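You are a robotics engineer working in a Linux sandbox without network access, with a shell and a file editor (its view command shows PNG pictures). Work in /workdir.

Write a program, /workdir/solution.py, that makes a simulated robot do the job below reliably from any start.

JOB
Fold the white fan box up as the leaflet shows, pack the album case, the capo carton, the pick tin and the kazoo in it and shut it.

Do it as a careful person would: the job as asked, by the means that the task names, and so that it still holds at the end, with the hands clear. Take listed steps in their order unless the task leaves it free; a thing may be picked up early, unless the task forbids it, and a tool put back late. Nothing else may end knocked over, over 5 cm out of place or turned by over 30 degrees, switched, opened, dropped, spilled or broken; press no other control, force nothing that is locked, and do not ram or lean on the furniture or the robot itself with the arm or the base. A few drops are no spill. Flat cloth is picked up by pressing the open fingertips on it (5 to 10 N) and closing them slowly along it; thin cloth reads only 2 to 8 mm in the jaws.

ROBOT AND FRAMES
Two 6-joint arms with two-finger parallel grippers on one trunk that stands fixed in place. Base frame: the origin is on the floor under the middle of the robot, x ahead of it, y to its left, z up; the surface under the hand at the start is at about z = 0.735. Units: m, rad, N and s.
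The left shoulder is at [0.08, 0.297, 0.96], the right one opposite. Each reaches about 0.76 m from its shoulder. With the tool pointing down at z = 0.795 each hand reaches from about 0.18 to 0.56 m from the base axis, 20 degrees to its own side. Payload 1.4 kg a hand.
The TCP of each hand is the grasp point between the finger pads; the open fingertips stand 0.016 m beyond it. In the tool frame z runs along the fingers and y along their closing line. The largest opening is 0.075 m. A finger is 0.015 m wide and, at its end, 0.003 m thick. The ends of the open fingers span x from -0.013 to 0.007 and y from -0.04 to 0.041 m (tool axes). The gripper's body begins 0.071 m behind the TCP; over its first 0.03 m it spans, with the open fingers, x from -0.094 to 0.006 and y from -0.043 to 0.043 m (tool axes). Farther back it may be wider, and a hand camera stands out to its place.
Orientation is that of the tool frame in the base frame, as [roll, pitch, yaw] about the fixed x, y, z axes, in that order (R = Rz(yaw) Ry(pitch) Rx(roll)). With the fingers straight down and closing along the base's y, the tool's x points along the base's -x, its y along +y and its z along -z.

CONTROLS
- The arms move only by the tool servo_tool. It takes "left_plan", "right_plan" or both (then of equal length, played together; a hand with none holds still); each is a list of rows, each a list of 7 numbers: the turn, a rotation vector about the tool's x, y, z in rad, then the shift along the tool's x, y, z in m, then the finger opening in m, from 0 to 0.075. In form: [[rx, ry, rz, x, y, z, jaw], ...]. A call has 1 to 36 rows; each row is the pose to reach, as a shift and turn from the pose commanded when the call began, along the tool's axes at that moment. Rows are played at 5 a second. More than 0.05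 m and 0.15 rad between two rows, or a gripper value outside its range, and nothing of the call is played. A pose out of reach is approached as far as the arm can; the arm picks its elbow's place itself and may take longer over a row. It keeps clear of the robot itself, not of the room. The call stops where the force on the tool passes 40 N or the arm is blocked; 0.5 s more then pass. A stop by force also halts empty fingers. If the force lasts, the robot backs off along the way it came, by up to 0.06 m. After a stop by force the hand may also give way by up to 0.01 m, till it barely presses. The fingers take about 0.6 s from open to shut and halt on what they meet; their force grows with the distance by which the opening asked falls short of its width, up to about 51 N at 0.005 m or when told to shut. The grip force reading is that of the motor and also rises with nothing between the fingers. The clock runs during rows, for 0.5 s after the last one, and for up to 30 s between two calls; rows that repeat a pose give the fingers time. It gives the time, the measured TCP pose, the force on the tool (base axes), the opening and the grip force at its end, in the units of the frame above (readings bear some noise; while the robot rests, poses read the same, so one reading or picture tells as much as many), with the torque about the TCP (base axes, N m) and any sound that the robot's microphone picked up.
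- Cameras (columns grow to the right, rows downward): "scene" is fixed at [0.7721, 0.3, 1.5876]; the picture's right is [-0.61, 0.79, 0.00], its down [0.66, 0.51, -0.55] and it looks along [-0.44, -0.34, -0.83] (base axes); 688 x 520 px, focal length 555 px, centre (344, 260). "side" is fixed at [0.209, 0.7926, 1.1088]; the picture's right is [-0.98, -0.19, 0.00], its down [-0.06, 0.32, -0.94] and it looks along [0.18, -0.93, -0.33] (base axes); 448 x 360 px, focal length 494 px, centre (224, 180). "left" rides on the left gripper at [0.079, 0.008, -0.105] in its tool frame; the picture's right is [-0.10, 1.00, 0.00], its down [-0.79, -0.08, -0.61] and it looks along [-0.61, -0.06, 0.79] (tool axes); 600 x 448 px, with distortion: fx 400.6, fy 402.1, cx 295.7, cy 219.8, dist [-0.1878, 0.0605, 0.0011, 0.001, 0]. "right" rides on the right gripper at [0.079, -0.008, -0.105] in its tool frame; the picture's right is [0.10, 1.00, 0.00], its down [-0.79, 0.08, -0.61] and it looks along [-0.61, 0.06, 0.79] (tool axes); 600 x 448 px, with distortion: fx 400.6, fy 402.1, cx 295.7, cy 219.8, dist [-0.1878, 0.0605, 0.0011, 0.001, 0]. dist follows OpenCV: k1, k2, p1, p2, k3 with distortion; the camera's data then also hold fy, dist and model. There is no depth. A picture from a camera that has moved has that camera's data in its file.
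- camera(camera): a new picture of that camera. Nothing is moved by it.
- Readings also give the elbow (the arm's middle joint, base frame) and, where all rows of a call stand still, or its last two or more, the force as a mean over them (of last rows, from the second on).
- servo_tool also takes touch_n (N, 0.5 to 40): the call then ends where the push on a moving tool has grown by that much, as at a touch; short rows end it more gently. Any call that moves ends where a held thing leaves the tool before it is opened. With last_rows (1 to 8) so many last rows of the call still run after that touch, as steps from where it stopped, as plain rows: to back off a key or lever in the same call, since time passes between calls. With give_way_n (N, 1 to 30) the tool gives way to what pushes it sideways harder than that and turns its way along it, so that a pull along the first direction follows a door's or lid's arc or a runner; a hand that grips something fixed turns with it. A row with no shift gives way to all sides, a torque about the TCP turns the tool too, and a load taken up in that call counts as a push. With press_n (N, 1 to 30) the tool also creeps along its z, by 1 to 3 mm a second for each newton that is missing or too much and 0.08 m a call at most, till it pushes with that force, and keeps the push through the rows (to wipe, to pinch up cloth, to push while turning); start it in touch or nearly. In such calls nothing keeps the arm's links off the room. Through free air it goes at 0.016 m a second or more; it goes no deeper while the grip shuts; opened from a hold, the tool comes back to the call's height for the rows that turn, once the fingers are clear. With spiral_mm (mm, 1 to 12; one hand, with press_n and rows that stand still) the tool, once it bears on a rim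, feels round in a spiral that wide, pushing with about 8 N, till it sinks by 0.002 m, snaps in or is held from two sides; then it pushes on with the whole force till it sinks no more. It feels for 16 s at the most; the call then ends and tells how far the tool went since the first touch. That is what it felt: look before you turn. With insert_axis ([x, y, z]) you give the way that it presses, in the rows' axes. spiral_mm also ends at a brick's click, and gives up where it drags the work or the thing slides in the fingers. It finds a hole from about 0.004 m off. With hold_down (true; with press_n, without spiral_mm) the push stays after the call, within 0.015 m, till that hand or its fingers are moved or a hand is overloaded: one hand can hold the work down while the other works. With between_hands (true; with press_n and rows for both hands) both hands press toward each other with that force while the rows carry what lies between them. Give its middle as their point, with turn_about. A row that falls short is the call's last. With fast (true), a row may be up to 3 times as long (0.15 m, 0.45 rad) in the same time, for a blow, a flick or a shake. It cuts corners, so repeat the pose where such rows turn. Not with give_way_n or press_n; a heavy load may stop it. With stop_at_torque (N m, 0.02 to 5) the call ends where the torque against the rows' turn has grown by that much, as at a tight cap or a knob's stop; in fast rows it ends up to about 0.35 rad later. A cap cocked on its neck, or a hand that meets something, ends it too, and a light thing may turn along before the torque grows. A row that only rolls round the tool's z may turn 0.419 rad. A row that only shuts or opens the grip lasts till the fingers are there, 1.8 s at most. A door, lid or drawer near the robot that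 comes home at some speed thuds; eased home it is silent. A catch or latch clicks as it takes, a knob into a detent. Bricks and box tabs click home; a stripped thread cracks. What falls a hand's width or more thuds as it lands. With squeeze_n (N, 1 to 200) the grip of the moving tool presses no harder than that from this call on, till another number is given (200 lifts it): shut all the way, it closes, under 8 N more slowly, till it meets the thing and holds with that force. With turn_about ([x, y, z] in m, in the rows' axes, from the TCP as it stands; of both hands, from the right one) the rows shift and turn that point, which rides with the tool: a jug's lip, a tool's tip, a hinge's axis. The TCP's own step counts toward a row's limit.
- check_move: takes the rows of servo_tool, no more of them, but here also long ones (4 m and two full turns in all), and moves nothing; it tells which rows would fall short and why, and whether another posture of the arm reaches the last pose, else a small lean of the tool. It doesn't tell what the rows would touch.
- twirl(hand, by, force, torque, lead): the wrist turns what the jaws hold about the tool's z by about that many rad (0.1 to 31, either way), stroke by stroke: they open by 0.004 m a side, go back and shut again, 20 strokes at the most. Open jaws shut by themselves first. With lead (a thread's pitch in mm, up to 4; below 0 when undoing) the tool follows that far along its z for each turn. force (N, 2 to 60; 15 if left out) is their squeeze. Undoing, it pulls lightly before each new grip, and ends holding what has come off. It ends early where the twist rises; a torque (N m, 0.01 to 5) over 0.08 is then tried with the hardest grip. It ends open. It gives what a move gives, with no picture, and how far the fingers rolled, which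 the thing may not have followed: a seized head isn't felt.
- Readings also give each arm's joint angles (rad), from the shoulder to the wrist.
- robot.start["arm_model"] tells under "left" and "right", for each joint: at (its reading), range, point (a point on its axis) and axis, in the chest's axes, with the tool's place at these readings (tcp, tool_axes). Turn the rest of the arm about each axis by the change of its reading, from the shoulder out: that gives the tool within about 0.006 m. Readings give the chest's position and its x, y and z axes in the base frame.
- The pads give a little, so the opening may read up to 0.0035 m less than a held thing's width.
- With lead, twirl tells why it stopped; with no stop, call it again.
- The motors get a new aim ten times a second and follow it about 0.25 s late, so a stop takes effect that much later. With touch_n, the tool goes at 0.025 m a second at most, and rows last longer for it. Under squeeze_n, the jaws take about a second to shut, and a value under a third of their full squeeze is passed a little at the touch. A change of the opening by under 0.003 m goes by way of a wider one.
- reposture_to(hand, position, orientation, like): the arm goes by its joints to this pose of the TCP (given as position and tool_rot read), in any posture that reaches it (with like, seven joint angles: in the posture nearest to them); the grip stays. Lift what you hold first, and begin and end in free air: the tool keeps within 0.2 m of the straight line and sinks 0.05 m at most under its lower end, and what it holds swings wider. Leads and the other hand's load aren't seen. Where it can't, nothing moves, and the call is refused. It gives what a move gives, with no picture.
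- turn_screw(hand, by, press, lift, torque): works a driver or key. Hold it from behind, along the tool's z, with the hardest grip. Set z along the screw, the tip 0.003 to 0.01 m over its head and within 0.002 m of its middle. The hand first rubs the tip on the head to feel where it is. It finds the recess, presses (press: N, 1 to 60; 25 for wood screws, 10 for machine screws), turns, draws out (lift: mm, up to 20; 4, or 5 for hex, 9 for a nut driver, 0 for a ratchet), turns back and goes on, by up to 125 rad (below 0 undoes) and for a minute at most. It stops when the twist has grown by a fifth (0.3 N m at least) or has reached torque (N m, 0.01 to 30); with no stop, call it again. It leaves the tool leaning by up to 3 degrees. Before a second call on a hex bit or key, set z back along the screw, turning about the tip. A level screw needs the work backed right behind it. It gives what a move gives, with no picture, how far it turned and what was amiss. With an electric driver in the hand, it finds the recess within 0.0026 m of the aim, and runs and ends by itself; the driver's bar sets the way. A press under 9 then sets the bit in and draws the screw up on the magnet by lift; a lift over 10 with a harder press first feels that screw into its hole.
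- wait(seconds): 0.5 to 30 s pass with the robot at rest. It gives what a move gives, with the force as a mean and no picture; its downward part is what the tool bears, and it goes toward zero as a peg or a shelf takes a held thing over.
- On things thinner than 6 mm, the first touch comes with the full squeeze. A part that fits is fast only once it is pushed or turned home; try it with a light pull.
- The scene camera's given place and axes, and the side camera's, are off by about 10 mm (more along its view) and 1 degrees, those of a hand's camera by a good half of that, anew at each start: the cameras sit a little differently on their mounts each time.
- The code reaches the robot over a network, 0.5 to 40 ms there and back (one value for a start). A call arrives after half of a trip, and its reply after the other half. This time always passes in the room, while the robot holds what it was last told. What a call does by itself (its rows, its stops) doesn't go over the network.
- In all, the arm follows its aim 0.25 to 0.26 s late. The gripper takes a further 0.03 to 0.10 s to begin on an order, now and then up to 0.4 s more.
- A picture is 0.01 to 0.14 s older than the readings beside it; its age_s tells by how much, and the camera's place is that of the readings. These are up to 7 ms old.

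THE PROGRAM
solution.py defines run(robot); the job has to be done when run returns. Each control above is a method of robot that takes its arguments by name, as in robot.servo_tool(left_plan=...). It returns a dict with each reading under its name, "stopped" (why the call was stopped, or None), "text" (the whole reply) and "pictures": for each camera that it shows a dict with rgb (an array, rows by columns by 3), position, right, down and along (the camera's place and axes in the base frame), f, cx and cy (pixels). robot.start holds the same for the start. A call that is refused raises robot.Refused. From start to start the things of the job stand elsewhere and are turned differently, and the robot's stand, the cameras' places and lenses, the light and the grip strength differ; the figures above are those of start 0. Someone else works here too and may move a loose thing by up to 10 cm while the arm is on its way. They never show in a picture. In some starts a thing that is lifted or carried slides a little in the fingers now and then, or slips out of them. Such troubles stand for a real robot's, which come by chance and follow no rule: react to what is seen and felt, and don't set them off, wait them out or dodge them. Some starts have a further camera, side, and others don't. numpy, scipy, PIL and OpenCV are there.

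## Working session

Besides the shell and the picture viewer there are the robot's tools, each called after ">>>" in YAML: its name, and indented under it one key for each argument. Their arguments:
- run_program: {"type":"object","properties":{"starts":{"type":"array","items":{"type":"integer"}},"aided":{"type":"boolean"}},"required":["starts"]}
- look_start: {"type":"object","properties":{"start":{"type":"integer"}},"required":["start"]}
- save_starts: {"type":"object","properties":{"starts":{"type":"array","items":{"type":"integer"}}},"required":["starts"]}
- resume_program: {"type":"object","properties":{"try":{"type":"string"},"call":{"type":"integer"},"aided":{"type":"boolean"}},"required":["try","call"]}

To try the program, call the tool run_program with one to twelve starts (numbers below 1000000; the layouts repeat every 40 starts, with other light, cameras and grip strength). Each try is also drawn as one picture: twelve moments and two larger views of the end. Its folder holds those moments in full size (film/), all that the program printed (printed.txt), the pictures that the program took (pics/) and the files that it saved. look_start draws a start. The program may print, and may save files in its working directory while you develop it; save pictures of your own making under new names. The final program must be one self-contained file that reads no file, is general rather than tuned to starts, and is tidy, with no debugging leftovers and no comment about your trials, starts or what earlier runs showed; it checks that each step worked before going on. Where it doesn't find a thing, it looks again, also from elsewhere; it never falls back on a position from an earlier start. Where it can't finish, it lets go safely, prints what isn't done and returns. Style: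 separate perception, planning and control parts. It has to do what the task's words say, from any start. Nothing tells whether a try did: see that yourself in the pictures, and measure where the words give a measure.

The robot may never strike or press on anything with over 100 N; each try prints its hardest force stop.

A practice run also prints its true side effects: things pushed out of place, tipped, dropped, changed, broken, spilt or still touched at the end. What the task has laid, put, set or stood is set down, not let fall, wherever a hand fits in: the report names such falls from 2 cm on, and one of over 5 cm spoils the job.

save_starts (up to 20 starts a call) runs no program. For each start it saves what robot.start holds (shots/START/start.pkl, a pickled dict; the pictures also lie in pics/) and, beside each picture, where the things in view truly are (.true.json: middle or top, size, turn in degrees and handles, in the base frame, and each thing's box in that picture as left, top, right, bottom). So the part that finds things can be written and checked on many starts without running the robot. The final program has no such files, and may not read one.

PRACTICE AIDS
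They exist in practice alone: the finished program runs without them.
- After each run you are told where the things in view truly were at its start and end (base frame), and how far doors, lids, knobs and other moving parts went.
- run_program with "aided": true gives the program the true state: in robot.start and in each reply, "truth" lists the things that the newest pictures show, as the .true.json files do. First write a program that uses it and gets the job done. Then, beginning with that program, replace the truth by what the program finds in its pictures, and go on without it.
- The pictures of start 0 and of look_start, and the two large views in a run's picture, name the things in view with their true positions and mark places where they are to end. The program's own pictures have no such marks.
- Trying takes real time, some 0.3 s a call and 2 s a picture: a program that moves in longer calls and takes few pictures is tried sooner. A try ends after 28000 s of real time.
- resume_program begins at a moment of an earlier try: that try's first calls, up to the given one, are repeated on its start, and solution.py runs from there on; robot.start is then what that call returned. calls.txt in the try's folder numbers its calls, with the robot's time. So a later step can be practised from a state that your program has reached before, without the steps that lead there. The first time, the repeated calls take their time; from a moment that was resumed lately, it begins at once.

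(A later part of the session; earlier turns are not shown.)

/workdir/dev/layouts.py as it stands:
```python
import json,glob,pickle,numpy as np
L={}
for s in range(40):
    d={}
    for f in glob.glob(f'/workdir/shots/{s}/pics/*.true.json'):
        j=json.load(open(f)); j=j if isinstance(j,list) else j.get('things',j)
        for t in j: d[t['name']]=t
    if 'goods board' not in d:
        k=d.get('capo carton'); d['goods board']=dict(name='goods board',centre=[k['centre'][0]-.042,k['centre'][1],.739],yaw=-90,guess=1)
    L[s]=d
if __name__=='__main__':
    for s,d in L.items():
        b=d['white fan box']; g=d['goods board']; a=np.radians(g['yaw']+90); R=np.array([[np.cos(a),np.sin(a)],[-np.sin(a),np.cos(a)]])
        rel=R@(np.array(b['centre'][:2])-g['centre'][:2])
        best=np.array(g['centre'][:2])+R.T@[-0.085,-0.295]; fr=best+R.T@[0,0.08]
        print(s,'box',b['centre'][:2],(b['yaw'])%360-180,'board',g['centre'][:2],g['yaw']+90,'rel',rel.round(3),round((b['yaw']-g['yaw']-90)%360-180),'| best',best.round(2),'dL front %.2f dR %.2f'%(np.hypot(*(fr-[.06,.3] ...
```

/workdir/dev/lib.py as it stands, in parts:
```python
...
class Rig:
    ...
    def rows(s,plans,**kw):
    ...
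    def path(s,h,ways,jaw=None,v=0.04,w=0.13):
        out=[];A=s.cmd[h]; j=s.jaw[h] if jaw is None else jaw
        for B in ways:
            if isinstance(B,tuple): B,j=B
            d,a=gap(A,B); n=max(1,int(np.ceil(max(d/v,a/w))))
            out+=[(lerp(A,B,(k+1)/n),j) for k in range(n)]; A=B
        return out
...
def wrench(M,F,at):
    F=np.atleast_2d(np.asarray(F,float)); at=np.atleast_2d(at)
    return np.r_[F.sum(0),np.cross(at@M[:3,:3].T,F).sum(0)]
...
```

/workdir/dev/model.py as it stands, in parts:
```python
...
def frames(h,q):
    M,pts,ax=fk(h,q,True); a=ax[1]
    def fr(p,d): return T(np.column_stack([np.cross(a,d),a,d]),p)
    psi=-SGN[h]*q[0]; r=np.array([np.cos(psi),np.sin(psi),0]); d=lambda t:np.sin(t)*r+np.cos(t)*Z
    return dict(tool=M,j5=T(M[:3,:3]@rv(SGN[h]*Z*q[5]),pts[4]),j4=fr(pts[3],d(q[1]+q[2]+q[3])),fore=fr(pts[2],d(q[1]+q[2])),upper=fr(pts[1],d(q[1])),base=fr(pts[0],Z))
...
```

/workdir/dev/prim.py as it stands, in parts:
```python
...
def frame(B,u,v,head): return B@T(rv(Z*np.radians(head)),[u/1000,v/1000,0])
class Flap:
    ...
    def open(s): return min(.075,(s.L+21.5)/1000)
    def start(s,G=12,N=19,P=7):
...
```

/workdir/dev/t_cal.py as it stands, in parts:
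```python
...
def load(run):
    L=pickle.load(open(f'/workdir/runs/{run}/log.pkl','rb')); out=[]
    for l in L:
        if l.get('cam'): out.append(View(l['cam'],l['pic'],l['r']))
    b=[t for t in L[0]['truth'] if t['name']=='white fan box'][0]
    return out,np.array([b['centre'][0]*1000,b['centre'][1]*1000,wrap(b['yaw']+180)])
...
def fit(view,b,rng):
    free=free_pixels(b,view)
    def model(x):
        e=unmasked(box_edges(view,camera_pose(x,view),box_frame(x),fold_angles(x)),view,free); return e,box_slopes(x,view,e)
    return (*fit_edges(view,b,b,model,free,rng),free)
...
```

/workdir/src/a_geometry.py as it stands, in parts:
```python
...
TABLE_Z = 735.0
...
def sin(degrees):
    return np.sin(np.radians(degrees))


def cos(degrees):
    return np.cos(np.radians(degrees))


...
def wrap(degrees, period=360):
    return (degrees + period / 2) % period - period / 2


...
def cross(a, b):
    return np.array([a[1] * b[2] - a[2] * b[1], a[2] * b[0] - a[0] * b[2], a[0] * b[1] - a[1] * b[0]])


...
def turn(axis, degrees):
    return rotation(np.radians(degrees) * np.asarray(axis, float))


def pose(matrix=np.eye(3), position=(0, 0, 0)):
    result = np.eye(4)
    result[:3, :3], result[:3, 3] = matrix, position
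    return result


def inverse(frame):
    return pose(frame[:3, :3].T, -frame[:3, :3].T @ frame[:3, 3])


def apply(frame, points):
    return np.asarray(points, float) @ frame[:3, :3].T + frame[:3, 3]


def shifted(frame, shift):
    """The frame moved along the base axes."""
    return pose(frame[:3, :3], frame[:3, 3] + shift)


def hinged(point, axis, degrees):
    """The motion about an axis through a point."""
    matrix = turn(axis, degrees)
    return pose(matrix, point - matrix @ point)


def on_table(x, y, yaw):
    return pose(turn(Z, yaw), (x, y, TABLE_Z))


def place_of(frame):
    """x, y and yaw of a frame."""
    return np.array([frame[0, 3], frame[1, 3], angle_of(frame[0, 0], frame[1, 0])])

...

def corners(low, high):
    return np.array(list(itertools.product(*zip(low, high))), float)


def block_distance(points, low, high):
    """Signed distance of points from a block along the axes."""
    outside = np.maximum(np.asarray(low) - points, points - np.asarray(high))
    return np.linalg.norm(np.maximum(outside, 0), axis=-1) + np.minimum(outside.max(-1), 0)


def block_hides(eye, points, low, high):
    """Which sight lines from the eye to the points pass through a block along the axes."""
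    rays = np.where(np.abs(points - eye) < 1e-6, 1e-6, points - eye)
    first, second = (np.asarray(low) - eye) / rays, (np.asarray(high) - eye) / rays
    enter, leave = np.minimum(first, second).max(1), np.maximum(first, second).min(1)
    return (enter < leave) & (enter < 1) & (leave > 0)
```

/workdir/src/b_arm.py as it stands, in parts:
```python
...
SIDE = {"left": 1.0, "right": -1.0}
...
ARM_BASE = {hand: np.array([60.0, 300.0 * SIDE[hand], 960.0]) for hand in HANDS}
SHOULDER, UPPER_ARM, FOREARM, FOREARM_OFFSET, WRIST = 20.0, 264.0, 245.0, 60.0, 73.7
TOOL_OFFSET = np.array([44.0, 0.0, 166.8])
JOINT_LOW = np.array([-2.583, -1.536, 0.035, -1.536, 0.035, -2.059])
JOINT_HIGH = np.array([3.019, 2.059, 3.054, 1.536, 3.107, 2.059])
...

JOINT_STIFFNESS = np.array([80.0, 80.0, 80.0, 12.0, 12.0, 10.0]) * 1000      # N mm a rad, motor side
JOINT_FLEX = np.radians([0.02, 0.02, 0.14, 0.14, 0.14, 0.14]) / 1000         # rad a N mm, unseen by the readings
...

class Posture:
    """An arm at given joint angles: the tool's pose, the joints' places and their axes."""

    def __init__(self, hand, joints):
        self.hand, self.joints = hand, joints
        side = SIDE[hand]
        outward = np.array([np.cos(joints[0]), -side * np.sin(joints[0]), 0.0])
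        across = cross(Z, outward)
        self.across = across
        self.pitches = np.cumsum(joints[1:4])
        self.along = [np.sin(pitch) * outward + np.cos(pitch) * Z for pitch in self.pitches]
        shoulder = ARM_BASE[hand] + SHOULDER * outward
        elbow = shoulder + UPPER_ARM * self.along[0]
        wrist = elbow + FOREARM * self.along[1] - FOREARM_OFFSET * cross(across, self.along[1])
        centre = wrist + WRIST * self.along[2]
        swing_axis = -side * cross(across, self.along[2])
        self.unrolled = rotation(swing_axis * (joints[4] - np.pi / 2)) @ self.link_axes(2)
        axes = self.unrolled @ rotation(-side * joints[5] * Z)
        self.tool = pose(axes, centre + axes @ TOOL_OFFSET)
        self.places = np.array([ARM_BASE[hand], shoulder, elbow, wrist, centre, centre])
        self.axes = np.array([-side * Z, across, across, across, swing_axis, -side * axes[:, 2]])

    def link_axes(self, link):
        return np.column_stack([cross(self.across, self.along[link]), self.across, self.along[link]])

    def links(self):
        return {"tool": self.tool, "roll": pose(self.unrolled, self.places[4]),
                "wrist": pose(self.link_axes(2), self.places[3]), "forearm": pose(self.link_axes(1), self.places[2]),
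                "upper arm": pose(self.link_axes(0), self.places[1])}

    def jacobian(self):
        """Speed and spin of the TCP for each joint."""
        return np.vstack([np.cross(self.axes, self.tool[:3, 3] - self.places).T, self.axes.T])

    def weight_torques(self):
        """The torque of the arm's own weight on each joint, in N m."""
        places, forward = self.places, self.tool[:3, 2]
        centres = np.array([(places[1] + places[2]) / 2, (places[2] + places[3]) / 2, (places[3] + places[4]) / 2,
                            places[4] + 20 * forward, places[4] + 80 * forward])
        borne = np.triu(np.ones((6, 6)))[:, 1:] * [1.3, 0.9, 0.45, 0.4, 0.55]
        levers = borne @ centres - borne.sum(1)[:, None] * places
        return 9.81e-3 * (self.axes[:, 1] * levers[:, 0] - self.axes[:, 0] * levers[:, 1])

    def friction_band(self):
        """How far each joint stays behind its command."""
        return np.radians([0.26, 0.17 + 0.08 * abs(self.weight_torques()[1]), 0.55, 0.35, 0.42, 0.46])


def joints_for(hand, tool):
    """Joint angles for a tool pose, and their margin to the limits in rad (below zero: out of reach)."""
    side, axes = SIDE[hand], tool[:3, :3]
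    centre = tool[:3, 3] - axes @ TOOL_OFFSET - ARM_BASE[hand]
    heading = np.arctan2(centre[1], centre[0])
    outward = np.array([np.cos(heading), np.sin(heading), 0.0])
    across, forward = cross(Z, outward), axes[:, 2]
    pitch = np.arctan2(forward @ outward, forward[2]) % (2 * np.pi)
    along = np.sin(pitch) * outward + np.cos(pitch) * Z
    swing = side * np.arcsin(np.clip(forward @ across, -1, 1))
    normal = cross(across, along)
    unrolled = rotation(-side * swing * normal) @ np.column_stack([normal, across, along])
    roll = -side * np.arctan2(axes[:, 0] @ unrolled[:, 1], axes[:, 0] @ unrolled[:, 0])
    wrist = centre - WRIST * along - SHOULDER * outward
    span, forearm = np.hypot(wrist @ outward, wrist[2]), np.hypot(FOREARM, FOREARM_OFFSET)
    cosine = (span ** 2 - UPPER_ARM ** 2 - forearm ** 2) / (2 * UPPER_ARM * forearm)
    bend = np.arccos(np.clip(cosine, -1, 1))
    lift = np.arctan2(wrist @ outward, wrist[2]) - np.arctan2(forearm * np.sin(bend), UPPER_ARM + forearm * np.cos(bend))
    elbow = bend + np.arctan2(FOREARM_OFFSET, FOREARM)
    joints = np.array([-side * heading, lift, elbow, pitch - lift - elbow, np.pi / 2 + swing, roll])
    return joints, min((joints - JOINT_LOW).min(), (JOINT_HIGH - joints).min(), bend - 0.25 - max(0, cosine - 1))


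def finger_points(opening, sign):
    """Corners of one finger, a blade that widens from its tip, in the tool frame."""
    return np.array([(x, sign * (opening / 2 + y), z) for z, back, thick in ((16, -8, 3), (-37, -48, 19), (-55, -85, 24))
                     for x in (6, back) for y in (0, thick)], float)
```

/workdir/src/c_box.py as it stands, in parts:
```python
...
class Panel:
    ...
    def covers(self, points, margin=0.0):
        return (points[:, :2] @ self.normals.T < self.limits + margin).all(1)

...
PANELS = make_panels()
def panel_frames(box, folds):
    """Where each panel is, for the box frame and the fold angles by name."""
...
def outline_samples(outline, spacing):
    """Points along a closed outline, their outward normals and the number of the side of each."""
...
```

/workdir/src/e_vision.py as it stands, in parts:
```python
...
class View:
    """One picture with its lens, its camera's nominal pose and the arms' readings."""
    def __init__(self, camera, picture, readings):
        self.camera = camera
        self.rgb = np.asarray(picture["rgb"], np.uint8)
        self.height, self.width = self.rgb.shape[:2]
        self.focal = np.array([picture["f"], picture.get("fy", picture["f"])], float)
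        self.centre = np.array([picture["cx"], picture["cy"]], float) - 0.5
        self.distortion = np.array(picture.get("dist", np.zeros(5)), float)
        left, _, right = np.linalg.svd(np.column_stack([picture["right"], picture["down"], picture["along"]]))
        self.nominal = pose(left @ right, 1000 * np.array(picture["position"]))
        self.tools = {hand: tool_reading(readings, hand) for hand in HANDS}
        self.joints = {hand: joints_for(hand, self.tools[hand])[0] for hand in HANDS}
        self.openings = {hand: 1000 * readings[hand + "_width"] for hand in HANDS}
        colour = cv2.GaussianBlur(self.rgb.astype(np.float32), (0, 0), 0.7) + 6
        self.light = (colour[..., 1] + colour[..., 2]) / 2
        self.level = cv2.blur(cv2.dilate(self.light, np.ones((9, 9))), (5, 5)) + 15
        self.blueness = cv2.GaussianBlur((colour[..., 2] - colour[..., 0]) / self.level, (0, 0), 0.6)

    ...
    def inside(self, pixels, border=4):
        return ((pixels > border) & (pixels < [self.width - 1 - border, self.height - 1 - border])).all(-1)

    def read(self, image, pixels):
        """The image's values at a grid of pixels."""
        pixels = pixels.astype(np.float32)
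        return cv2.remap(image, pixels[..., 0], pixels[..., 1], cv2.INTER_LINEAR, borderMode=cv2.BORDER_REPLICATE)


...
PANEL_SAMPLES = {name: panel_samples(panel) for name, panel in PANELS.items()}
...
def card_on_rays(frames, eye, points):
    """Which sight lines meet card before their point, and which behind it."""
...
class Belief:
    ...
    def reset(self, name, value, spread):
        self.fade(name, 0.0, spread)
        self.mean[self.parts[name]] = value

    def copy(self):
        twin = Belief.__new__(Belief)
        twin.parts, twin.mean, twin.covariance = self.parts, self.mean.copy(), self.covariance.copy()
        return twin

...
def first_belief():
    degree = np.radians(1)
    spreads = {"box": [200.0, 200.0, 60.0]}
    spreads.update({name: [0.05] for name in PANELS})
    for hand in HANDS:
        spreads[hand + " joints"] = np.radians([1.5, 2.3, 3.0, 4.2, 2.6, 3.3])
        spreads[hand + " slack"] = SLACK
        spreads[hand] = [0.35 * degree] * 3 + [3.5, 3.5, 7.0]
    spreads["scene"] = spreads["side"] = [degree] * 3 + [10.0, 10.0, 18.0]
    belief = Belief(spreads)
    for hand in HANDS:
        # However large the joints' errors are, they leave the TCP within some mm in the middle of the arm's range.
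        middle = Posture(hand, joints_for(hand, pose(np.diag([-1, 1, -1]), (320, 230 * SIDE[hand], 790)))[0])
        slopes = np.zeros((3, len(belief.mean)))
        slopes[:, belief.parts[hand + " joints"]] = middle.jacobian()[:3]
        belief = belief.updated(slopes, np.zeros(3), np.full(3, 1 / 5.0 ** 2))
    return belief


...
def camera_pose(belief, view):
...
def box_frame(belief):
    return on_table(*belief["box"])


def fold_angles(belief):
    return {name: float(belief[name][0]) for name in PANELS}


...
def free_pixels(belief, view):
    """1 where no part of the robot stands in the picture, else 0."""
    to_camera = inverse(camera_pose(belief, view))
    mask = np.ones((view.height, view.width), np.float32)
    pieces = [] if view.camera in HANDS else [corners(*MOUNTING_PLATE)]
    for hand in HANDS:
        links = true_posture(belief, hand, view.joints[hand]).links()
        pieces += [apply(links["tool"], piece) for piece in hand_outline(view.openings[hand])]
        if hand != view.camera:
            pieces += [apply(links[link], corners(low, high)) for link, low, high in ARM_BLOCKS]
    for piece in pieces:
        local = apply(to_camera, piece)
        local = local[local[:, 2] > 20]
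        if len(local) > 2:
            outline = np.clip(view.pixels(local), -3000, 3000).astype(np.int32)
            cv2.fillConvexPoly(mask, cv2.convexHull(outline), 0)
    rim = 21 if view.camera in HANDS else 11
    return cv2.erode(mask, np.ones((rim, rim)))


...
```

View /workdir/dev/v/a.png

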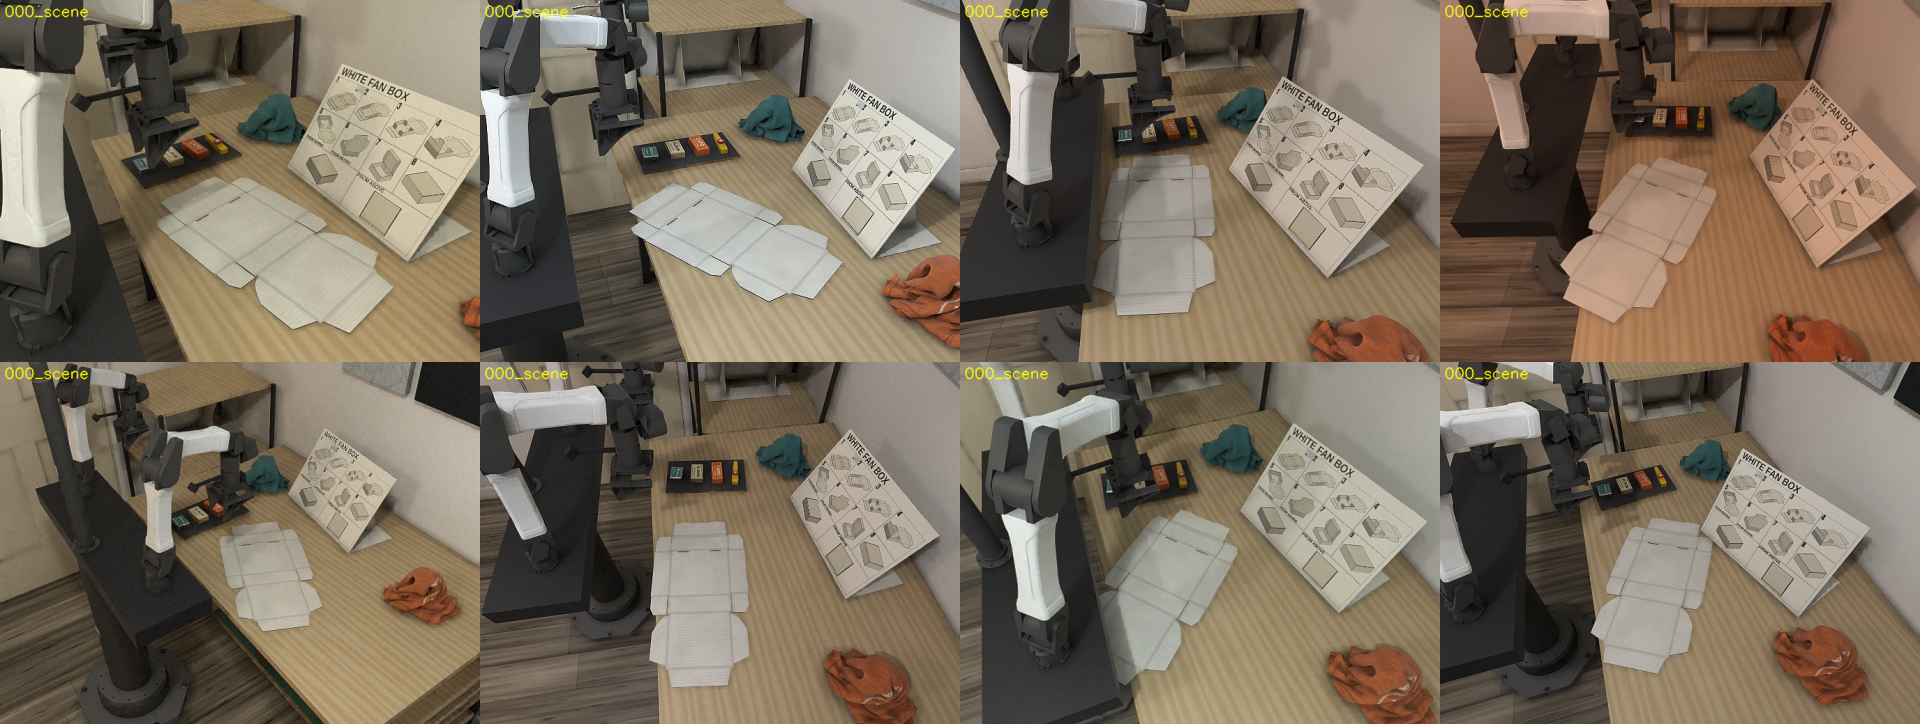

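```bash
cd /workdir; cp src/b_arm.py /tmp/b_arm_old.py; python - <<'E'
import re
p='src/a_geometry.py'; s=open(p).read()
s=s.replace('''def pose(matrix=np.eye(3), position=(0, 0, 0)):
    result = np.eye(4)
    result[:3, :3], result[:3, 3] = matrix, position
    return result


def inverse(frame):
    return pose(frame[:3, :3].T, -frame[:3, :3].T @ frame[:3, 3])


def apply(frame, points):
    return np.asarray(points, float) @ frame[:3, :3].T + frame[:3, 3]
''','''def pose(matrix=np.eye(3), position=(0, 0, 0)):
    result = np.eye(4)
    result[:3, :3], result[:3, 3] = matrix, position
    return result


def poses_about(axis, angles, position=(0, 0, 0)):
    """Frames turned about the axis with this number, for an array of angles in rad."""
    first, second = (axis + 1) % 3, (axis + 2) % 3
    result = np.zeros(np.shape(angles) + (4, 4))
    result[..., first, first] = result[..., second, second] = np.cos(angles)
    result[..., second, first] = np.sin(angles)
    result[..., first, second] = -result[..., second, first]
    result[..., axis, axis] = result[..., 3, 3] = 1
    result[..., :3, 3] = position
    return result


def inverse(frame):
    return pose(frame[:3, :3].T, -frame[:3, :3].T @ frame[:3, 3])


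def apply(frames, points):
    """Points of a frame, or of each of an array of frames, in the frame outside."""
    origins = frames[..., :3, 3]
    return points @ np.swapaxes(frames[..., :3, :3], -1, -2) + (origins[..., None, :] if np.ndim(points) > 1 else origins)


def within(frames, points):
    """The reverse of apply."""
    return (points - frames[..., None, :3, 3]) @ frames[..., :3, :3]
''')
s=s.replace('''def on_table(x, y, yaw):
    return pose(turn(Z, yaw), (x, y, TABLE_Z))
''','''def on_table(places):
    """The frame, or the frames, for x, y and yaw."""
    places = np.asarray(places, float)
    return poses_about(2, np.radians(places[..., 2]), places * [1, 1, 0] + TABLE_Z * Z)
''')
s=s[:s.index('def block_hides')].rstrip()+'''


def grid(*axes):
    """All combinations of the values, as rows."""
    return np.stack(np.meshgrid(*axes, indexing="ij"), -1).reshape(-1, len(axes)).astype(float)
'''
s=s.replace('''def corners(low, high):
    return np.array(list(itertools.product(*zip(low, high))), float)''','''def corners(low, high):
    return grid(*zip(low, high))''')
open(p,'w').write(s)

p='src/b_arm.py'; s=open(p).read()
a=s.index('class Posture'); b=s.index('def finger_points')
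s=s[:a]+'''class Posture:
    """An arm at given joint angles, or at each of an array of them: its links, its joints' places and their axes."""

    def __init__(self, hand, joints):
        self.hand, self.joints = hand, joints
        side = SIDE[hand]
        turret = poses_about(2, -side * joints[..., 0], ARM_BASE[hand])
        upper_arm = turret @ poses_about(1, joints[..., 1], SHOULDER * X)
        forearm = upper_arm @ poses_about(1, joints[..., 2], UPPER_ARM * Z)
        wrist = forearm @ poses_about(1, joints[..., 3], FOREARM * Z - FOREARM_OFFSET * X)
        roll = wrist @ poses_about(0, -side * (joints[..., 4] - np.pi / 2), WRIST * Z)
        self.tool = roll @ poses_about(2, -side * joints[..., 5]) @ pose(position=TOOL_OFFSET)
        self.links = {"upper arm": upper_arm, "forearm": forearm, "wrist": wrist, "roll": roll, "tool": self.tool}
        chain = ((turret, 2, -side), (upper_arm, 1, 1), (forearm, 1, 1), (wrist, 1, 1), (roll, 0, -side), (roll, 2, -side))
        self.places = np.stack([frame[..., :3, 3] for frame, _, _ in chain], -2)
        self.axes = np.stack([sign * frame[..., :3, axis] for frame, axis, sign in chain], -2)

    def tool_motions(self):
        """Speed and spin of the TCP, a row for each joint."""
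        return np.concatenate([np.cross(self.axes, self.tool[..., None, :3, 3] - self.places), self.axes], -1)

    def torques(self, wrench):
        """What the joints bear when the tool pushes with this force and moment about the TCP."""
        return (self.tool_motions() @ wrench[..., None])[..., 0]

    def weight_torques(self):
        """The torque of the arm's own weight on each joint, in N m."""
        places = self.places
        hand = places[..., 4:5, :] + self.tool[..., None, :3, 2] * [[20], [80]]
        centres = np.concatenate([(places[..., 1:4, :] + places[..., 2:5, :]) / 2, hand], -2)
        levers = BORNE_MASSES @ centres - BORNE_MASSES.sum(1)[:, None] * places
        return 9.81e-3 * (self.axes[..., 1] * levers[..., 0] - self.axes[..., 0] * levers[..., 1])

    def friction_band(self):
        """How far each joint stays behind its command."""
        return np.radians([0.26, 0.17, 0.55, 0.35, 0.42, 0.46] + np.abs(self.weight_torques()) * [0, 0.08, 0, 0, 0, 0])


def joints_for(hand, tool):
    """Joint angles for a tool pose, or for an array of them, and the elbow's bend in rad (below zero: too far)."""
    side, axes = SIDE[hand], tool[..., :3, :3]
    centre = tool[..., :3, 3] - axes @ TOOL_OFFSET - ARM_BASE[hand]
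    heading = np.arctan2(centre[..., 1], centre[..., 0])
    axes = poses_about(2, -heading)[..., :3, :3] @ axes
    pitch = np.arctan2(axes[..., 0, 2], axes[..., 2, 2]) % (2 * np.pi)
    swing = np.arcsin(np.clip(axes[..., 1, 2], -1, 1))
    roll = np.arctan2(axes[..., 1, 0], axes[..., 1, 1])
    out = np.hypot(centre[..., 0], centre[..., 1]) - SHOULDER - WRIST * np.sin(pitch)
    up = centre[..., 2] - WRIST * np.cos(pitch)
    forearm = np.hypot(FOREARM, FOREARM_OFFSET)
    cosine = (out ** 2 + up ** 2 - UPPER_ARM ** 2 - forearm ** 2) / (2 * UPPER_ARM * forearm)
    bend = np.arccos(np.clip(cosine, -1, 1))
    lift = np.arctan2(out, up) - np.arctan2(forearm * np.sin(bend), UPPER_ARM + forearm * np.cos(bend))
    elbow = bend + np.arctan2(FOREARM_OFFSET, FOREARM)
    joints = np.stack([-side * heading, lift, elbow, pitch - lift - elbow, np.pi / 2 + side * swing, -side * roll], -1)
    return joints, bend - np.maximum(0, cosine - 1)


def limit_margin(joints):
    """How far, in rad, the joints are from their limits and from a stretched arm."""
    return np.minimum(joints - JOINT_LOW, JOINT_HIGH - joints).min(-1)


'''+s[b:]
s=s.replace('JOINT_LOW = np.array([-2.583, -1.536, 0.035,','JOINT_LOW = np.array([-2.583, -1.536, 0.49,')
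s=s.replace('JOINT_STIFFNESS =','BORNE_MASSES = np.triu(np.ones((6, 6)))[:, 1:] * [1.3, 0.9, 0.45, 0.4, 0.55]  # kg of each link that each joint bears\nJOINT_STIFFNESS =')
s=s.replace('''    """Joint angles for a tool pose, or for an array of them, and the elbow's bend in rad (below zero: too far)."""''','''    """Joint angles for a tool pose, or for an array of them. Beyond the arm's reach the elbow passes its limit."""''')
s=s.replace('''    elbow = bend + np.arctan2(FOREARM_OFFSET, FOREARM)
    joints = np.stack([-side * heading, lift, elbow, pitch - lift - elbow, np.pi / 2 + side * swing, -side * roll], -1)
    return joints, bend - np.maximum(0, cosine - 1)
''','''    elbow = bend + np.arctan2(FOREARM_OFFSET, FOREARM) - np.maximum(0, cosine - 1)
    return np.stack([-side * heading, lift, elbow, pitch - lift - elbow, np.pi / 2 + side * swing, -side * roll], -1)
''')
open(p,'w').write(s)
p='src/e_vision.py'; s=open(p).read()
s=s.replace('joints_for(hand, self.tools[hand])[0]','joints_for(hand, self.tools[hand])').replace('(320, 230 * SIDE[hand], 790)))[0])','(320, 230 * SIDE[hand], 790))))').replace('middle.jacobian()[:3]','middle.tool_motions().T[:3]').replace('.links()','.links').replace('on_table(*belief["box"])','on_table(belief["box"])')
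open(p,'w').write(s)
E
python - <<'E'
import sys,time; sys.path[:0]=['/workdir/src','/tmp']
import b_arm as N, b_arm_old as O, numpy as np
rng=np.random.default_rng(0)
for h in N.HANDS:
    q=np.array([0.3,0.4,1.5,1.0,1.5,0.2])+rng.uniform(-.5,.5,(5,6))
    P=N.Posture(h,q)
    for k in range(5):
        o=O.Posture(h,q[k]); print(abs(o.tool-P.tool[k]).max().round(9),abs(o.jacobian().T-P.tool_motions()[k]).max().round(9),abs(o.weight_torques()-P.weight_torques()[k]).max().round(9),abs(o.friction_band()-P.friction_band()[k]).max().round(9),abs(N.joints_for(h,P.tool)[k]-q[k]).max().round(9),end=' | ')
    print()
q=np.array([0.3,0.4,1.5,1.0,1.5,0.2])+rng.uniform(-.5,.5,(100000,6)); t=time.time(); P=N.Posture('left',q); print(time.time()-t); N.joints_for('left',P.tool); print(time.time()-t); P.torques(np.ones(6)); print(time.time()-t)
t=time.time(); [N.Posture('left',q[0]) for k in range(1000)]; print(time.time()-t)
E
cd dev; python t_cal.py 059_start2 | tail -3; cat coll.py mont.py; python -c "
import pickle; d=pickle.load(open('/workdir/shots/3/start.pkl','rb')); print(d.keys(), d['pictures'].keys())"; ls ../shots/3/pics
```

```text
0.0 0.0 0.0 0.0 0.0 | 0.0 0.0 0.0 0.0 0.0 | 0.0 0.0 0.0 0.0 0.0 | 0.0 0.0 0.0 0.0 0.0 | 0.0 0.0 0.0 0.0 0.0 | 
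0.0 0.0 0.0 0.0 0.0 | 0.0 0.0 0.0 0.0 0.0 | 0.0 0.0 0.0 0.0 0.0 | 0.0 0.0 0.0 0.0 0.0 | 0.0 0.0 0.0 0.0 0.0 | 
0.19842314720153809
0.24532604217529297
0.3271472454071045
0.07574629783630371
left 415 w 66 q 0.80 t 0.08 [ 0.   -0.    0.09] [ 0.06 -0.01 -0.02  0.02  0.03 -0.09]
left [ 0.31 -0.63  0.44 -1.76 -0.17  0.39] [ 0.18 -0.08 -0.16] [3.76 5.22 9.63] [0.88 0.79 1.32]
right [-0.3  -1.05  0.78 -0.87 -1.02 -1.07] [-0.24 -0.01  0.06] [-2.32  7.06  5.2 ] [0.78 0.54 0.71]
from model import *
def surf(lo,hi,step=.03):
    g=[np.linspace(a,b,max(2,int(np.ceil((b-a)/step))+1)) for a,b in zip(lo,hi)]
    P=np.stack(np.meshgrid(*g,indexing='ij'),-1).reshape(-1,3)
    return P[(np.isclose(P,lo)|np.isclose(P,hi)).any(1)]
PTS=[surf(lo,hi) for f,lo,hi in BOX]
def sdf(P,M,lo,hi):
    Q=(P-M[:3,3])@M[:3,:3]; d=np.maximum(np.array(lo)-Q,Q-np.array(hi))
    return np.linalg.norm(np.maximum(d,0),axis=1)+np.minimum(d.max(1),0)
def cloud(h,q):
    F=frames(h,q); return [P@F[f][:3,:3].T+F[f][:3,3] for P,(f,lo,hi) in zip(PTS,BOX)],F
def armarm(ql,qr):
    A,Fl=cloud('left',ql); Bc,Fr=cloud('right',qr); best=(9,)
    for i,(f,lo,hi) in enumerate(BOX):
        for j in range(len(BOX)):
            best=min(best,(sdf(A[j],Fr[f],lo,hi).min(),'L%d'%j,'R%d'%i),(sdf(Bc[j],Fl[f],lo,hi).min(),'L%d'%i,'R%d'%j))
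    return best
PLATE=((-.12,-.42,.793),(.178,.42,.857))
def plate(h,q):
    A,F=cloud(h,q); return min((sdf(a,np.eye(4),*PLATE).min(),i) for i,a in enumerate(A[:7]))
ALL=np.vstack(PTS[:7]); IDX=np.concatenate([[i]*len(p) for i,p in enumerate(PTS[:7])])
def margin(h,Ms,other=None,why=False):
    o='left' if h=='right' else 'right'; Fo=frames(o,ik(o,other)[0]) if other is not None else None; r=[9,9,9]
    for M in Ms:
        q,m=ik(h,M); r[0]=min(r[0],(m-.05)*.15)
        if r[0]<-.01 and not why: return r[0]
        P=np.vstack(cloud(h,q)[0][:7]); r[1]=min(r[1],sdf(P,np.eye(4),*PLATE).min()-.012)
        if Fo: r[2]=min(r[2],min(sdf(P,Fo[f],lo,hi).min() for f,lo,hi in BOX[:7])-.02)
    return np.array(r)*1000 if why else min(r)
import sys,glob,cv2,numpy as np
def mont(ims,cols,w,out='/workdir/dev/v/a.png',labels=None):
    h=int(w*0.755); t=[]
    for k,i in enumerate(ims):
        i=cv2.resize(i,(w,h),interpolation=cv2.INTER_AREA if i.shape[1]>w else cv2.INTER_CUBIC)
        if labels: cv2.putText(i,labels[k],(4,16),0,0.5,(0,255,255),1,cv2.LINE_AA)
        t.append(i)
    while len(t)%cols: t.append(np.zeros_like(t[0]))
    cv2.imwrite(out,np.vstack([np.hstack(t[r:r+cols]) for r in range(0,len(t),cols)]))
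if __name__=='__main__':
    cols,w=int(sys.argv[1]),int(sys.argv[2]); fs=sys.argv[3:]
    mont([cv2.imread(f) for f in fs],cols,w,labels=[f.split('/')[-1][:-4] for f in fs])
dict_keys(['stopped', 'text', 'time', 'left_position', 'left_tool_rot', 'left_contact_force', 'left_moment', 'left_width', 'left_grip_force', 'left_joint angles', 'left_elbow', 'right_position', 'right_tool_rot', 'right_contact_force', 'right_moment', 'right_width', 'right_grip_force', 'right_joint angles', 'right_elbow', 'chest position', 'chest axes', 'pictures', 'arm_model']) dict_keys(['scene', 'right', 'left', 'side'])
000_left.json
000_left.png
000_left.true.json
000_right.json
000_right.png
000_right.true.json
000_scene.json
000_scene.png
000_scene.true.json
000_side.json
000_side.png
000_side.true.json
```

```bash
cd /workdir; cat > src/f_room.py <<'E'
from e_vision import *
# ======================================================================================================================
# Perception: searching the table, and what stands on it
# ======================================================================================================================

BOARD_LOW, BOARD_HIGH = np.array([-150.0, -85.0, 0.0]), np.array([150.0, 85.0, 9.0])
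GOODS_ZONE = ((-140, -62, 0), (135, 62, 36))
CELL = 5.0
MAP_X, MAP_Y = np.arange(80, 860, CELL), np.arange(-800, 520, CELL)


def sampled(view, eye, image, free, points):
    """The image's values where points show, and which of them are in sight."""
    local = (points - eye[:3, 3]) @ eye[:3, :3]
    pixels = view.pixels(local)
    seen = view.inside(pixels, 1) & (local[..., 2] > 30)
    columns, rows = np.moveaxis((pixels * seen[..., None] + 0.5).astype(int), -1, 0)
    return image[rows, columns], seen & (free[rows, columns] > 0.5)


def outline_contrast(view, eye, image, free, rim, outwards, places, width):
    """For each place of a thing, how much higher the image is just inside its rim than just outside (-1 to 1)."""
    scores = []
    for frames in np.array_split(on_table(places), 1 + len(places) // 4000):
        (inner, inner_seen), (outer, outer_seen) = (
            sampled(view, eye, image, free, apply(frames, rim + side * width * outwards)) for side in (-1, 1))
        seen = inner_seen & outer_seen
        scores.append((np.tanh(inner - outer) * seen).sum(1) / (0.6 * seen.sum(1) + 0.4 * len(rim)))
    return np.concatenate(scores)


def search_outline(view, eye, image, free, rim, outwards, middle, spans):
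    """The best place (x, y, yaw) of an outline within the spans around a middle, and its contrast."""
    few = slice(None, None, 1 + len(rim) // 70)
    places = middle + grid(*(np.arange(-span, span + 1, step) for span, step in zip(spans, (12, 12, 4))))
    scores = outline_contrast(view, eye, image, free, rim[few], outwards[few], places, 10)
    nearby = grid(np.arange(-9, 10, 3), np.arange(-9, 10, 3), np.arange(-3, 4))
    places = (places[np.argsort(-scores)[:12], None] + nearby).reshape(-1, 3)
    scores = outline_contrast(view, eye, image, free, rim, outwards, places, 4)
    return places[scores.argmax()], scores.max()


def search_box(belief, view, middle, spans):
    """Looks for the box, folded as it is believed to be, as a pale thing on the wood."""
    eye, frame = camera_pose(belief, view), on_table(middle)
    frames = panel_frames(frame, fold_angles(belief))
    rim, outwards = (np.vstack(values) for values in zip(*(
        (apply(frames[name], points), normals @ frames[name][:3, :3].T)
        for name, (points, normals, _, _) in PANEL_SAMPLES.items())))
    on_outline = ~np.any(card_on_rays(frames, eye[:3, 3], rim + 6 * outwards), 0)
    rim, outwards = within(frame, rim[on_outline][::3]), outwards[on_outline][::3] @ frame[:3, :3]
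    colour = cv2.GaussianBlur(view.rgb.astype(np.float32), (0, 0), 1.0)
    paleness = (colour[..., 2] - 0.4 * colour[..., 0]) / (0.2 * np.percentile(colour[..., 2], 95))
    return search_outline(view, eye, paleness, free_pixels(belief, view), rim, outwards, middle, spans)


def search_board(belief, view):
    """Looks for the dark board that the goods lie on."""
    outline = corners(BOARD_LOW[:2], BOARD_HIGH[:2])[[0, 2, 3, 1]]
    rim, outwards, _ = outline_samples(outline, 8.0)
    darkness = -1.5 * np.log(cv2.GaussianBlur(view.rgb[..., 0].astype(np.float32), (0, 0), 1.0) + 20)
    return search_outline(view, camera_pose(belief, view), darkness, free_pixels(belief, view),
                          rim + 5 * Z, outwards, np.array([450, 170, 0]), (200, 230, 24))


class Room:
    """The table's near edge, the goods board and a map of the other things that stand on the table."""

    def __init__(self, belief, views, board):
        self.board = on_table(board)
        cells = grid(MAP_X, MAP_Y, [TABLE_Z])
        shape = (len(MAP_X), len(MAP_Y))
        on_blank = np.any([PANELS[name].covers(within(frame, cells), 12) for name, frame in
                           panel_frames(box_frame(belief), {}).items()], 0)
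        on_board = block_distance(within(self.board, cells), BOARD_LOW, BOARD_HIGH) < 30
        around_blank = (cv2.dilate(on_blank.reshape(shape).astype(np.uint8), np.ones((13, 13))).ravel() > 0) & ~on_blank
        votes = np.zeros(len(cells))
        for view in views:
            colour = np.log(cv2.GaussianBlur(view.rgb.astype(np.float32), (0, 0), 1.5) + 8)
            colour, seen = sampled(view, camera_pose(belief, view), colour, free_pixels(belief, view), cells)
            if (seen & around_blank).sum() > 50:
                red, green, blue = (colour - np.median(colour[seen & around_blank], 0)).T
                wood = (np.abs(blue - green) < 0.16) & (np.abs(red - green) < 0.16) & (green > -1.0)
                votes += np.where(wood, 1, -1) * (seen & ~on_blank & ~on_board)
        votes = votes.reshape(shape)
        front = MAP_X < belief["box"][0] + 100
        gains = np.cumsum(votes[front][::-1, (MAP_Y > -600) & (MAP_Y < 400)].sum(1))[::-1]
        self.edge = MAP_X[np.flatnonzero(gains >= gains.max() - 3)[-1]] - CELL / 2
        things = ((votes < 0) & (MAP_X > self.edge + 60)[:, None]).astype(np.uint8)
        things = cv2.morphologyEx(things, cv2.MORPH_OPEN, np.ones((5, 5)))
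        self.distances = CELL * (cv2.distanceTransform(1 - things, cv2.DIST_L2, 3).clip(0, 99)
                                 - cv2.distanceTransform(things, cv2.DIST_L2, 3))

    def clearance(self, points):
        """How far points are from the board, its goods and the other things, which are low or lean back."""
        rows = np.clip((points[..., 0] - MAP_X[0]) / CELL + 0.5, 0, len(MAP_X) - 1).astype(int)
        columns = np.clip((points[..., 1] - MAP_Y[0]) / CELL + 0.5, 0, len(MAP_Y) - 1).astype(int)
        local = within(self.board, points)
        return np.minimum.reduce([self.distances[rows, columns] + 0.3 * (points[..., 2] - TABLE_Z),
                                  block_distance(local, BOARD_LOW, BOARD_HIGH), block_distance(local, *GOODS_ZONE)])
E
cat > dev/t_room.py <<'E'
import sys,pickle,time; sys.path[:0]=['/workdir/src','/workdir/dev']
from f_room import *
from mont import mont
from layouts import L
from t_cal import fit,draw
ims=[]; rng=np.random.default_rng(0); rooms={}
for s in range(40):
    d=pickle.load(open(f'/workdir/shots/{s}/start.pkl','rb')); v=View('scene',d['pictures']['scene'],d); b=first_belief()
    t=L[s]['white fan box']; tr=np.array([t['centre'][0]*1e3,t['centre'][1]*1e3,wrap(t['yaw']+180)]); g=L[s]['goods board']; gb=np.array([g['centre'][0]*1e3,g['centre'][1]*1e3,wrap(g['yaw']+90)])
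    t0=time.time(); p,c=search_box(b,v,np.array([420,-180,0]),(240,280,72)); t1=time.time()
    b.reset('box',p,[15,15,3]); b,e,m,free=fit(v,b,rng); q=m@e.weights/e.weights.sum()
    bp,bc=search_board(b,v); R=Room(b,[v],bp)
    print(s,(p-tr).round(),'%.2f t%.1f q%.2f'%(c,t1-t0,q),'board',(bp-gb).round(),'%.2f'%bc,'edge',R.edge,R.edge-(round((gb[0]-40)/50)*50-160))
    cells=grid(MAP_X,MAP_Y,[TABLE_Z]); col,seen=sampled(v,camera_pose(b,v),v.rgb,free,cells); im=(col*seen[:,None]).reshape(len(MAP_X),-1,3)[...,::-1].copy()
    im[R.distances<0,2]=255; im[R.distances<0,1]//=2; im[int((R.edge-80)/5)]=(255,0,0); ims.append(im[::-1,::-1])
    R.board=on_table(gb); R.edge=round((gb[0]-40)/50)*50-160; sh=tr-b['box']; R.distances=np.roll(R.distances,(round(sh[0]/5),round(sh[1]/5)),(0,1)); rooms[s]=(R,tr)
pickle.dump(rooms,open('/workdir/dev/rooms.pkl','wb'))
cv2.imwrite('/workdir/dev/v/a.png',np.vstack([np.hstack(ims[k:k+5]) for k in range(0,40,5)]))
E
cd dev; python t_room.py
```

```text
0 [ 7. 15.  1.] 0.74 t1.1 q0.71 board [4. 5. 0.] 0.64 edge 77.5 -112.5
1 [  3. -23.   0.] 0.68 t1.0 q0.81 board [  4. -18.   0.] 0.45 edge 197.5 -42.5
2 [33. 14. -1.] 0.64 t1.0 q0.80 board [40.  8. -1.] 0.54 edge 192.5 -147.5
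3 [ 4. -1.  0.] 0.65 t0.9 q0.74 board [-5.  2.  0.] 0.45 edge 167.5 -22.5
4 [12.  1.  1.] 0.60 t1.1 q0.65 board [19.  1.  1.] 0.20 edge 142.5 -47.5
5 [-15.   3.   1.] 0.74 t1.1 q0.77 board [-11.   4.  -1.] 0.46 edge 167.5 -22.5
6 [16.  3.  0.] 0.70 t1.0 q0.84 board [17.  3.  0.] 0.46 edge 172.5 -67.5
7 [10.  8.  0.] 0.69 t1.0 q0.75 board [10.  8.  0.] 0.47 edge 137.5 -2.5
8 [ 2. -6.  1.] 0.58 t1.0 q0.72 board [  1. -14.   7.] 0.42 edge 77.5 -112.5
9 [  3. -36.   0.] 0.61 t1.1 q0.75 board [ -4. -27.   2.] 0.50 edge 77.5 -162.5
10 [ -3. -35.   0.] 0.64 t1.1 q0.68 board [ -1. -23.   0.] 0.54 edge 167.5 -22.5
11 [ 7. -6.  0.] 0.79 t0.9 q0.73 board [ 6. -3.  0.] 0.55 edge 77.5 -62.5
12 [2. 5. 0.] 0.84 t1.0 q0.75 board [ 0.  9. -2.] 0.43 edge 172.5 -67.5
13 [-21.  -8.   1.] 0.69 t1.0 q0.78 board [-20.  -1.   1.] 0.33 edge 77.5 -112.5
14 [-16.   9.   1.] 0.75 t1.1 q0.72 board [-147.    1.    2.] 0.26 edge 77.5 -162.5
15 [14. 19.  1.] 0.52 t1.1 q0.74 board [11. 12.  0.] 0.57 edge 77.5 -62.5
16 [-1. -4.  0.] 0.82 t1.2 q0.75 board [-4.  2.  0.] 0.50 edge 172.5 -17.5
17 [-2. 29.  0.] 0.59 t1.2 q0.76 board [-6. 20.  1.] 0.49 edge 177.5 -112.5
18 [ 9. 10. -1.] 0.86 t1.2 q0.77 board [15. 11.  0.] 0.51 edge 77.5 -162.5
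19 [  3. -12.   0.] 0.78 t1.2 q0.72 board [  4. -11.   0.] 0.63 edge 77.5 -262.5
20 [  2. -16.   0.] 0.75 t1.4 q0.75 board [  4. -18.   9.] 0.27 edge 152.5 -37.5
21 [-26.  -1.   1.] 0.64 t1.3 q0.75 board [-23.  -7.   0.] 0.62 edge 77.5 -112.5
22 [13.  0. -1.] 0.73 t1.2 q0.77 board [17. -1.  0.] 0.50 edge 147.5 -42.5
23 [14. 29.  0.] 0.77 t1.3 q0.75 board [14. 19. -1.] 0.59 edge 77.5 -162.5
24 [-10.  -4.   0.] 0.79 t1.0 q0.83 board [-116.    2.    1.] 0.24 edge 182.5 -7.5
25 [11. 19.  0.] 0.50 t1.1 q0.72 board [9. 8. 0.] 0.47 edge 132.5 -57.5
26 [10. -7.  0.] 0.69 t1.0 q0.75 board [ 9. -7. -3.] 0.35 edge 127.5 -12.5
27 [7. 2. 0.] 0.79 t0.9 q0.75 board [5. 5. 0.] 0.55 edge 77.5 -162.5
28 [  1. -20.  -1.] 0.60 t0.9 q0.69 board [  5. -18.   4.] 0.62 edge 162.5 -127.5
29 [ 9. 10. -1.] 0.78 t1.1 q0.72 board [17.  7.  0.] 0.38 edge 77.5 -162.5
30 [ -7. -10.   0.] 0.69 t1.2 q0.78 board [ -9. -11.   0.] 0.57 edge 77.5 -62.5
31 [ 8. 13.  0.] 0.59 t1.1 q0.72 board [10. 10. -1.] 0.47 edge 167.5 -22.5
32 [6. 4. 1.] 0.60 t1.0 q0.72 board [-2. -4.  4.] 0.21 edge 102.5 -87.5
33 [12.  1.  1.] 0.81 t1.1 q0.73 board [ 5. -1.  1.] 0.54 edge 132.5 -107.5
34 [-15.   5.   1.] 0.61 t1.1 q0.75 board [-18. -10.   1.] 0.46 edge 177.5 -112.5
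35 [ 0. -7.  1.] 0.79 t1.1 q0.72 board [-4. -3.  0.] 0.52 edge 167.5 -172.5
36 [ 27. -20.  -1.] 0.82 t1.1 q0.75 board [ 30. -14.  -1.] 0.45 edge 177.5 -112.5
37 [ 6. -9. -1.] 0.75 t1.2 q0.77 board [ 2. -5.  0.] 0.63 edge 162.5 -77.5
38 [11.  1.  0.] 0.80 t1.0 q0.78 board [ 2. -4.  7.] 0.25 edge 77.5 -112.5
39 [ 9. 43.  1.] 0.37 t1.0 q0.77 board [ 0. 19. -1.] 0.49 edge 77.5 -62.5
```

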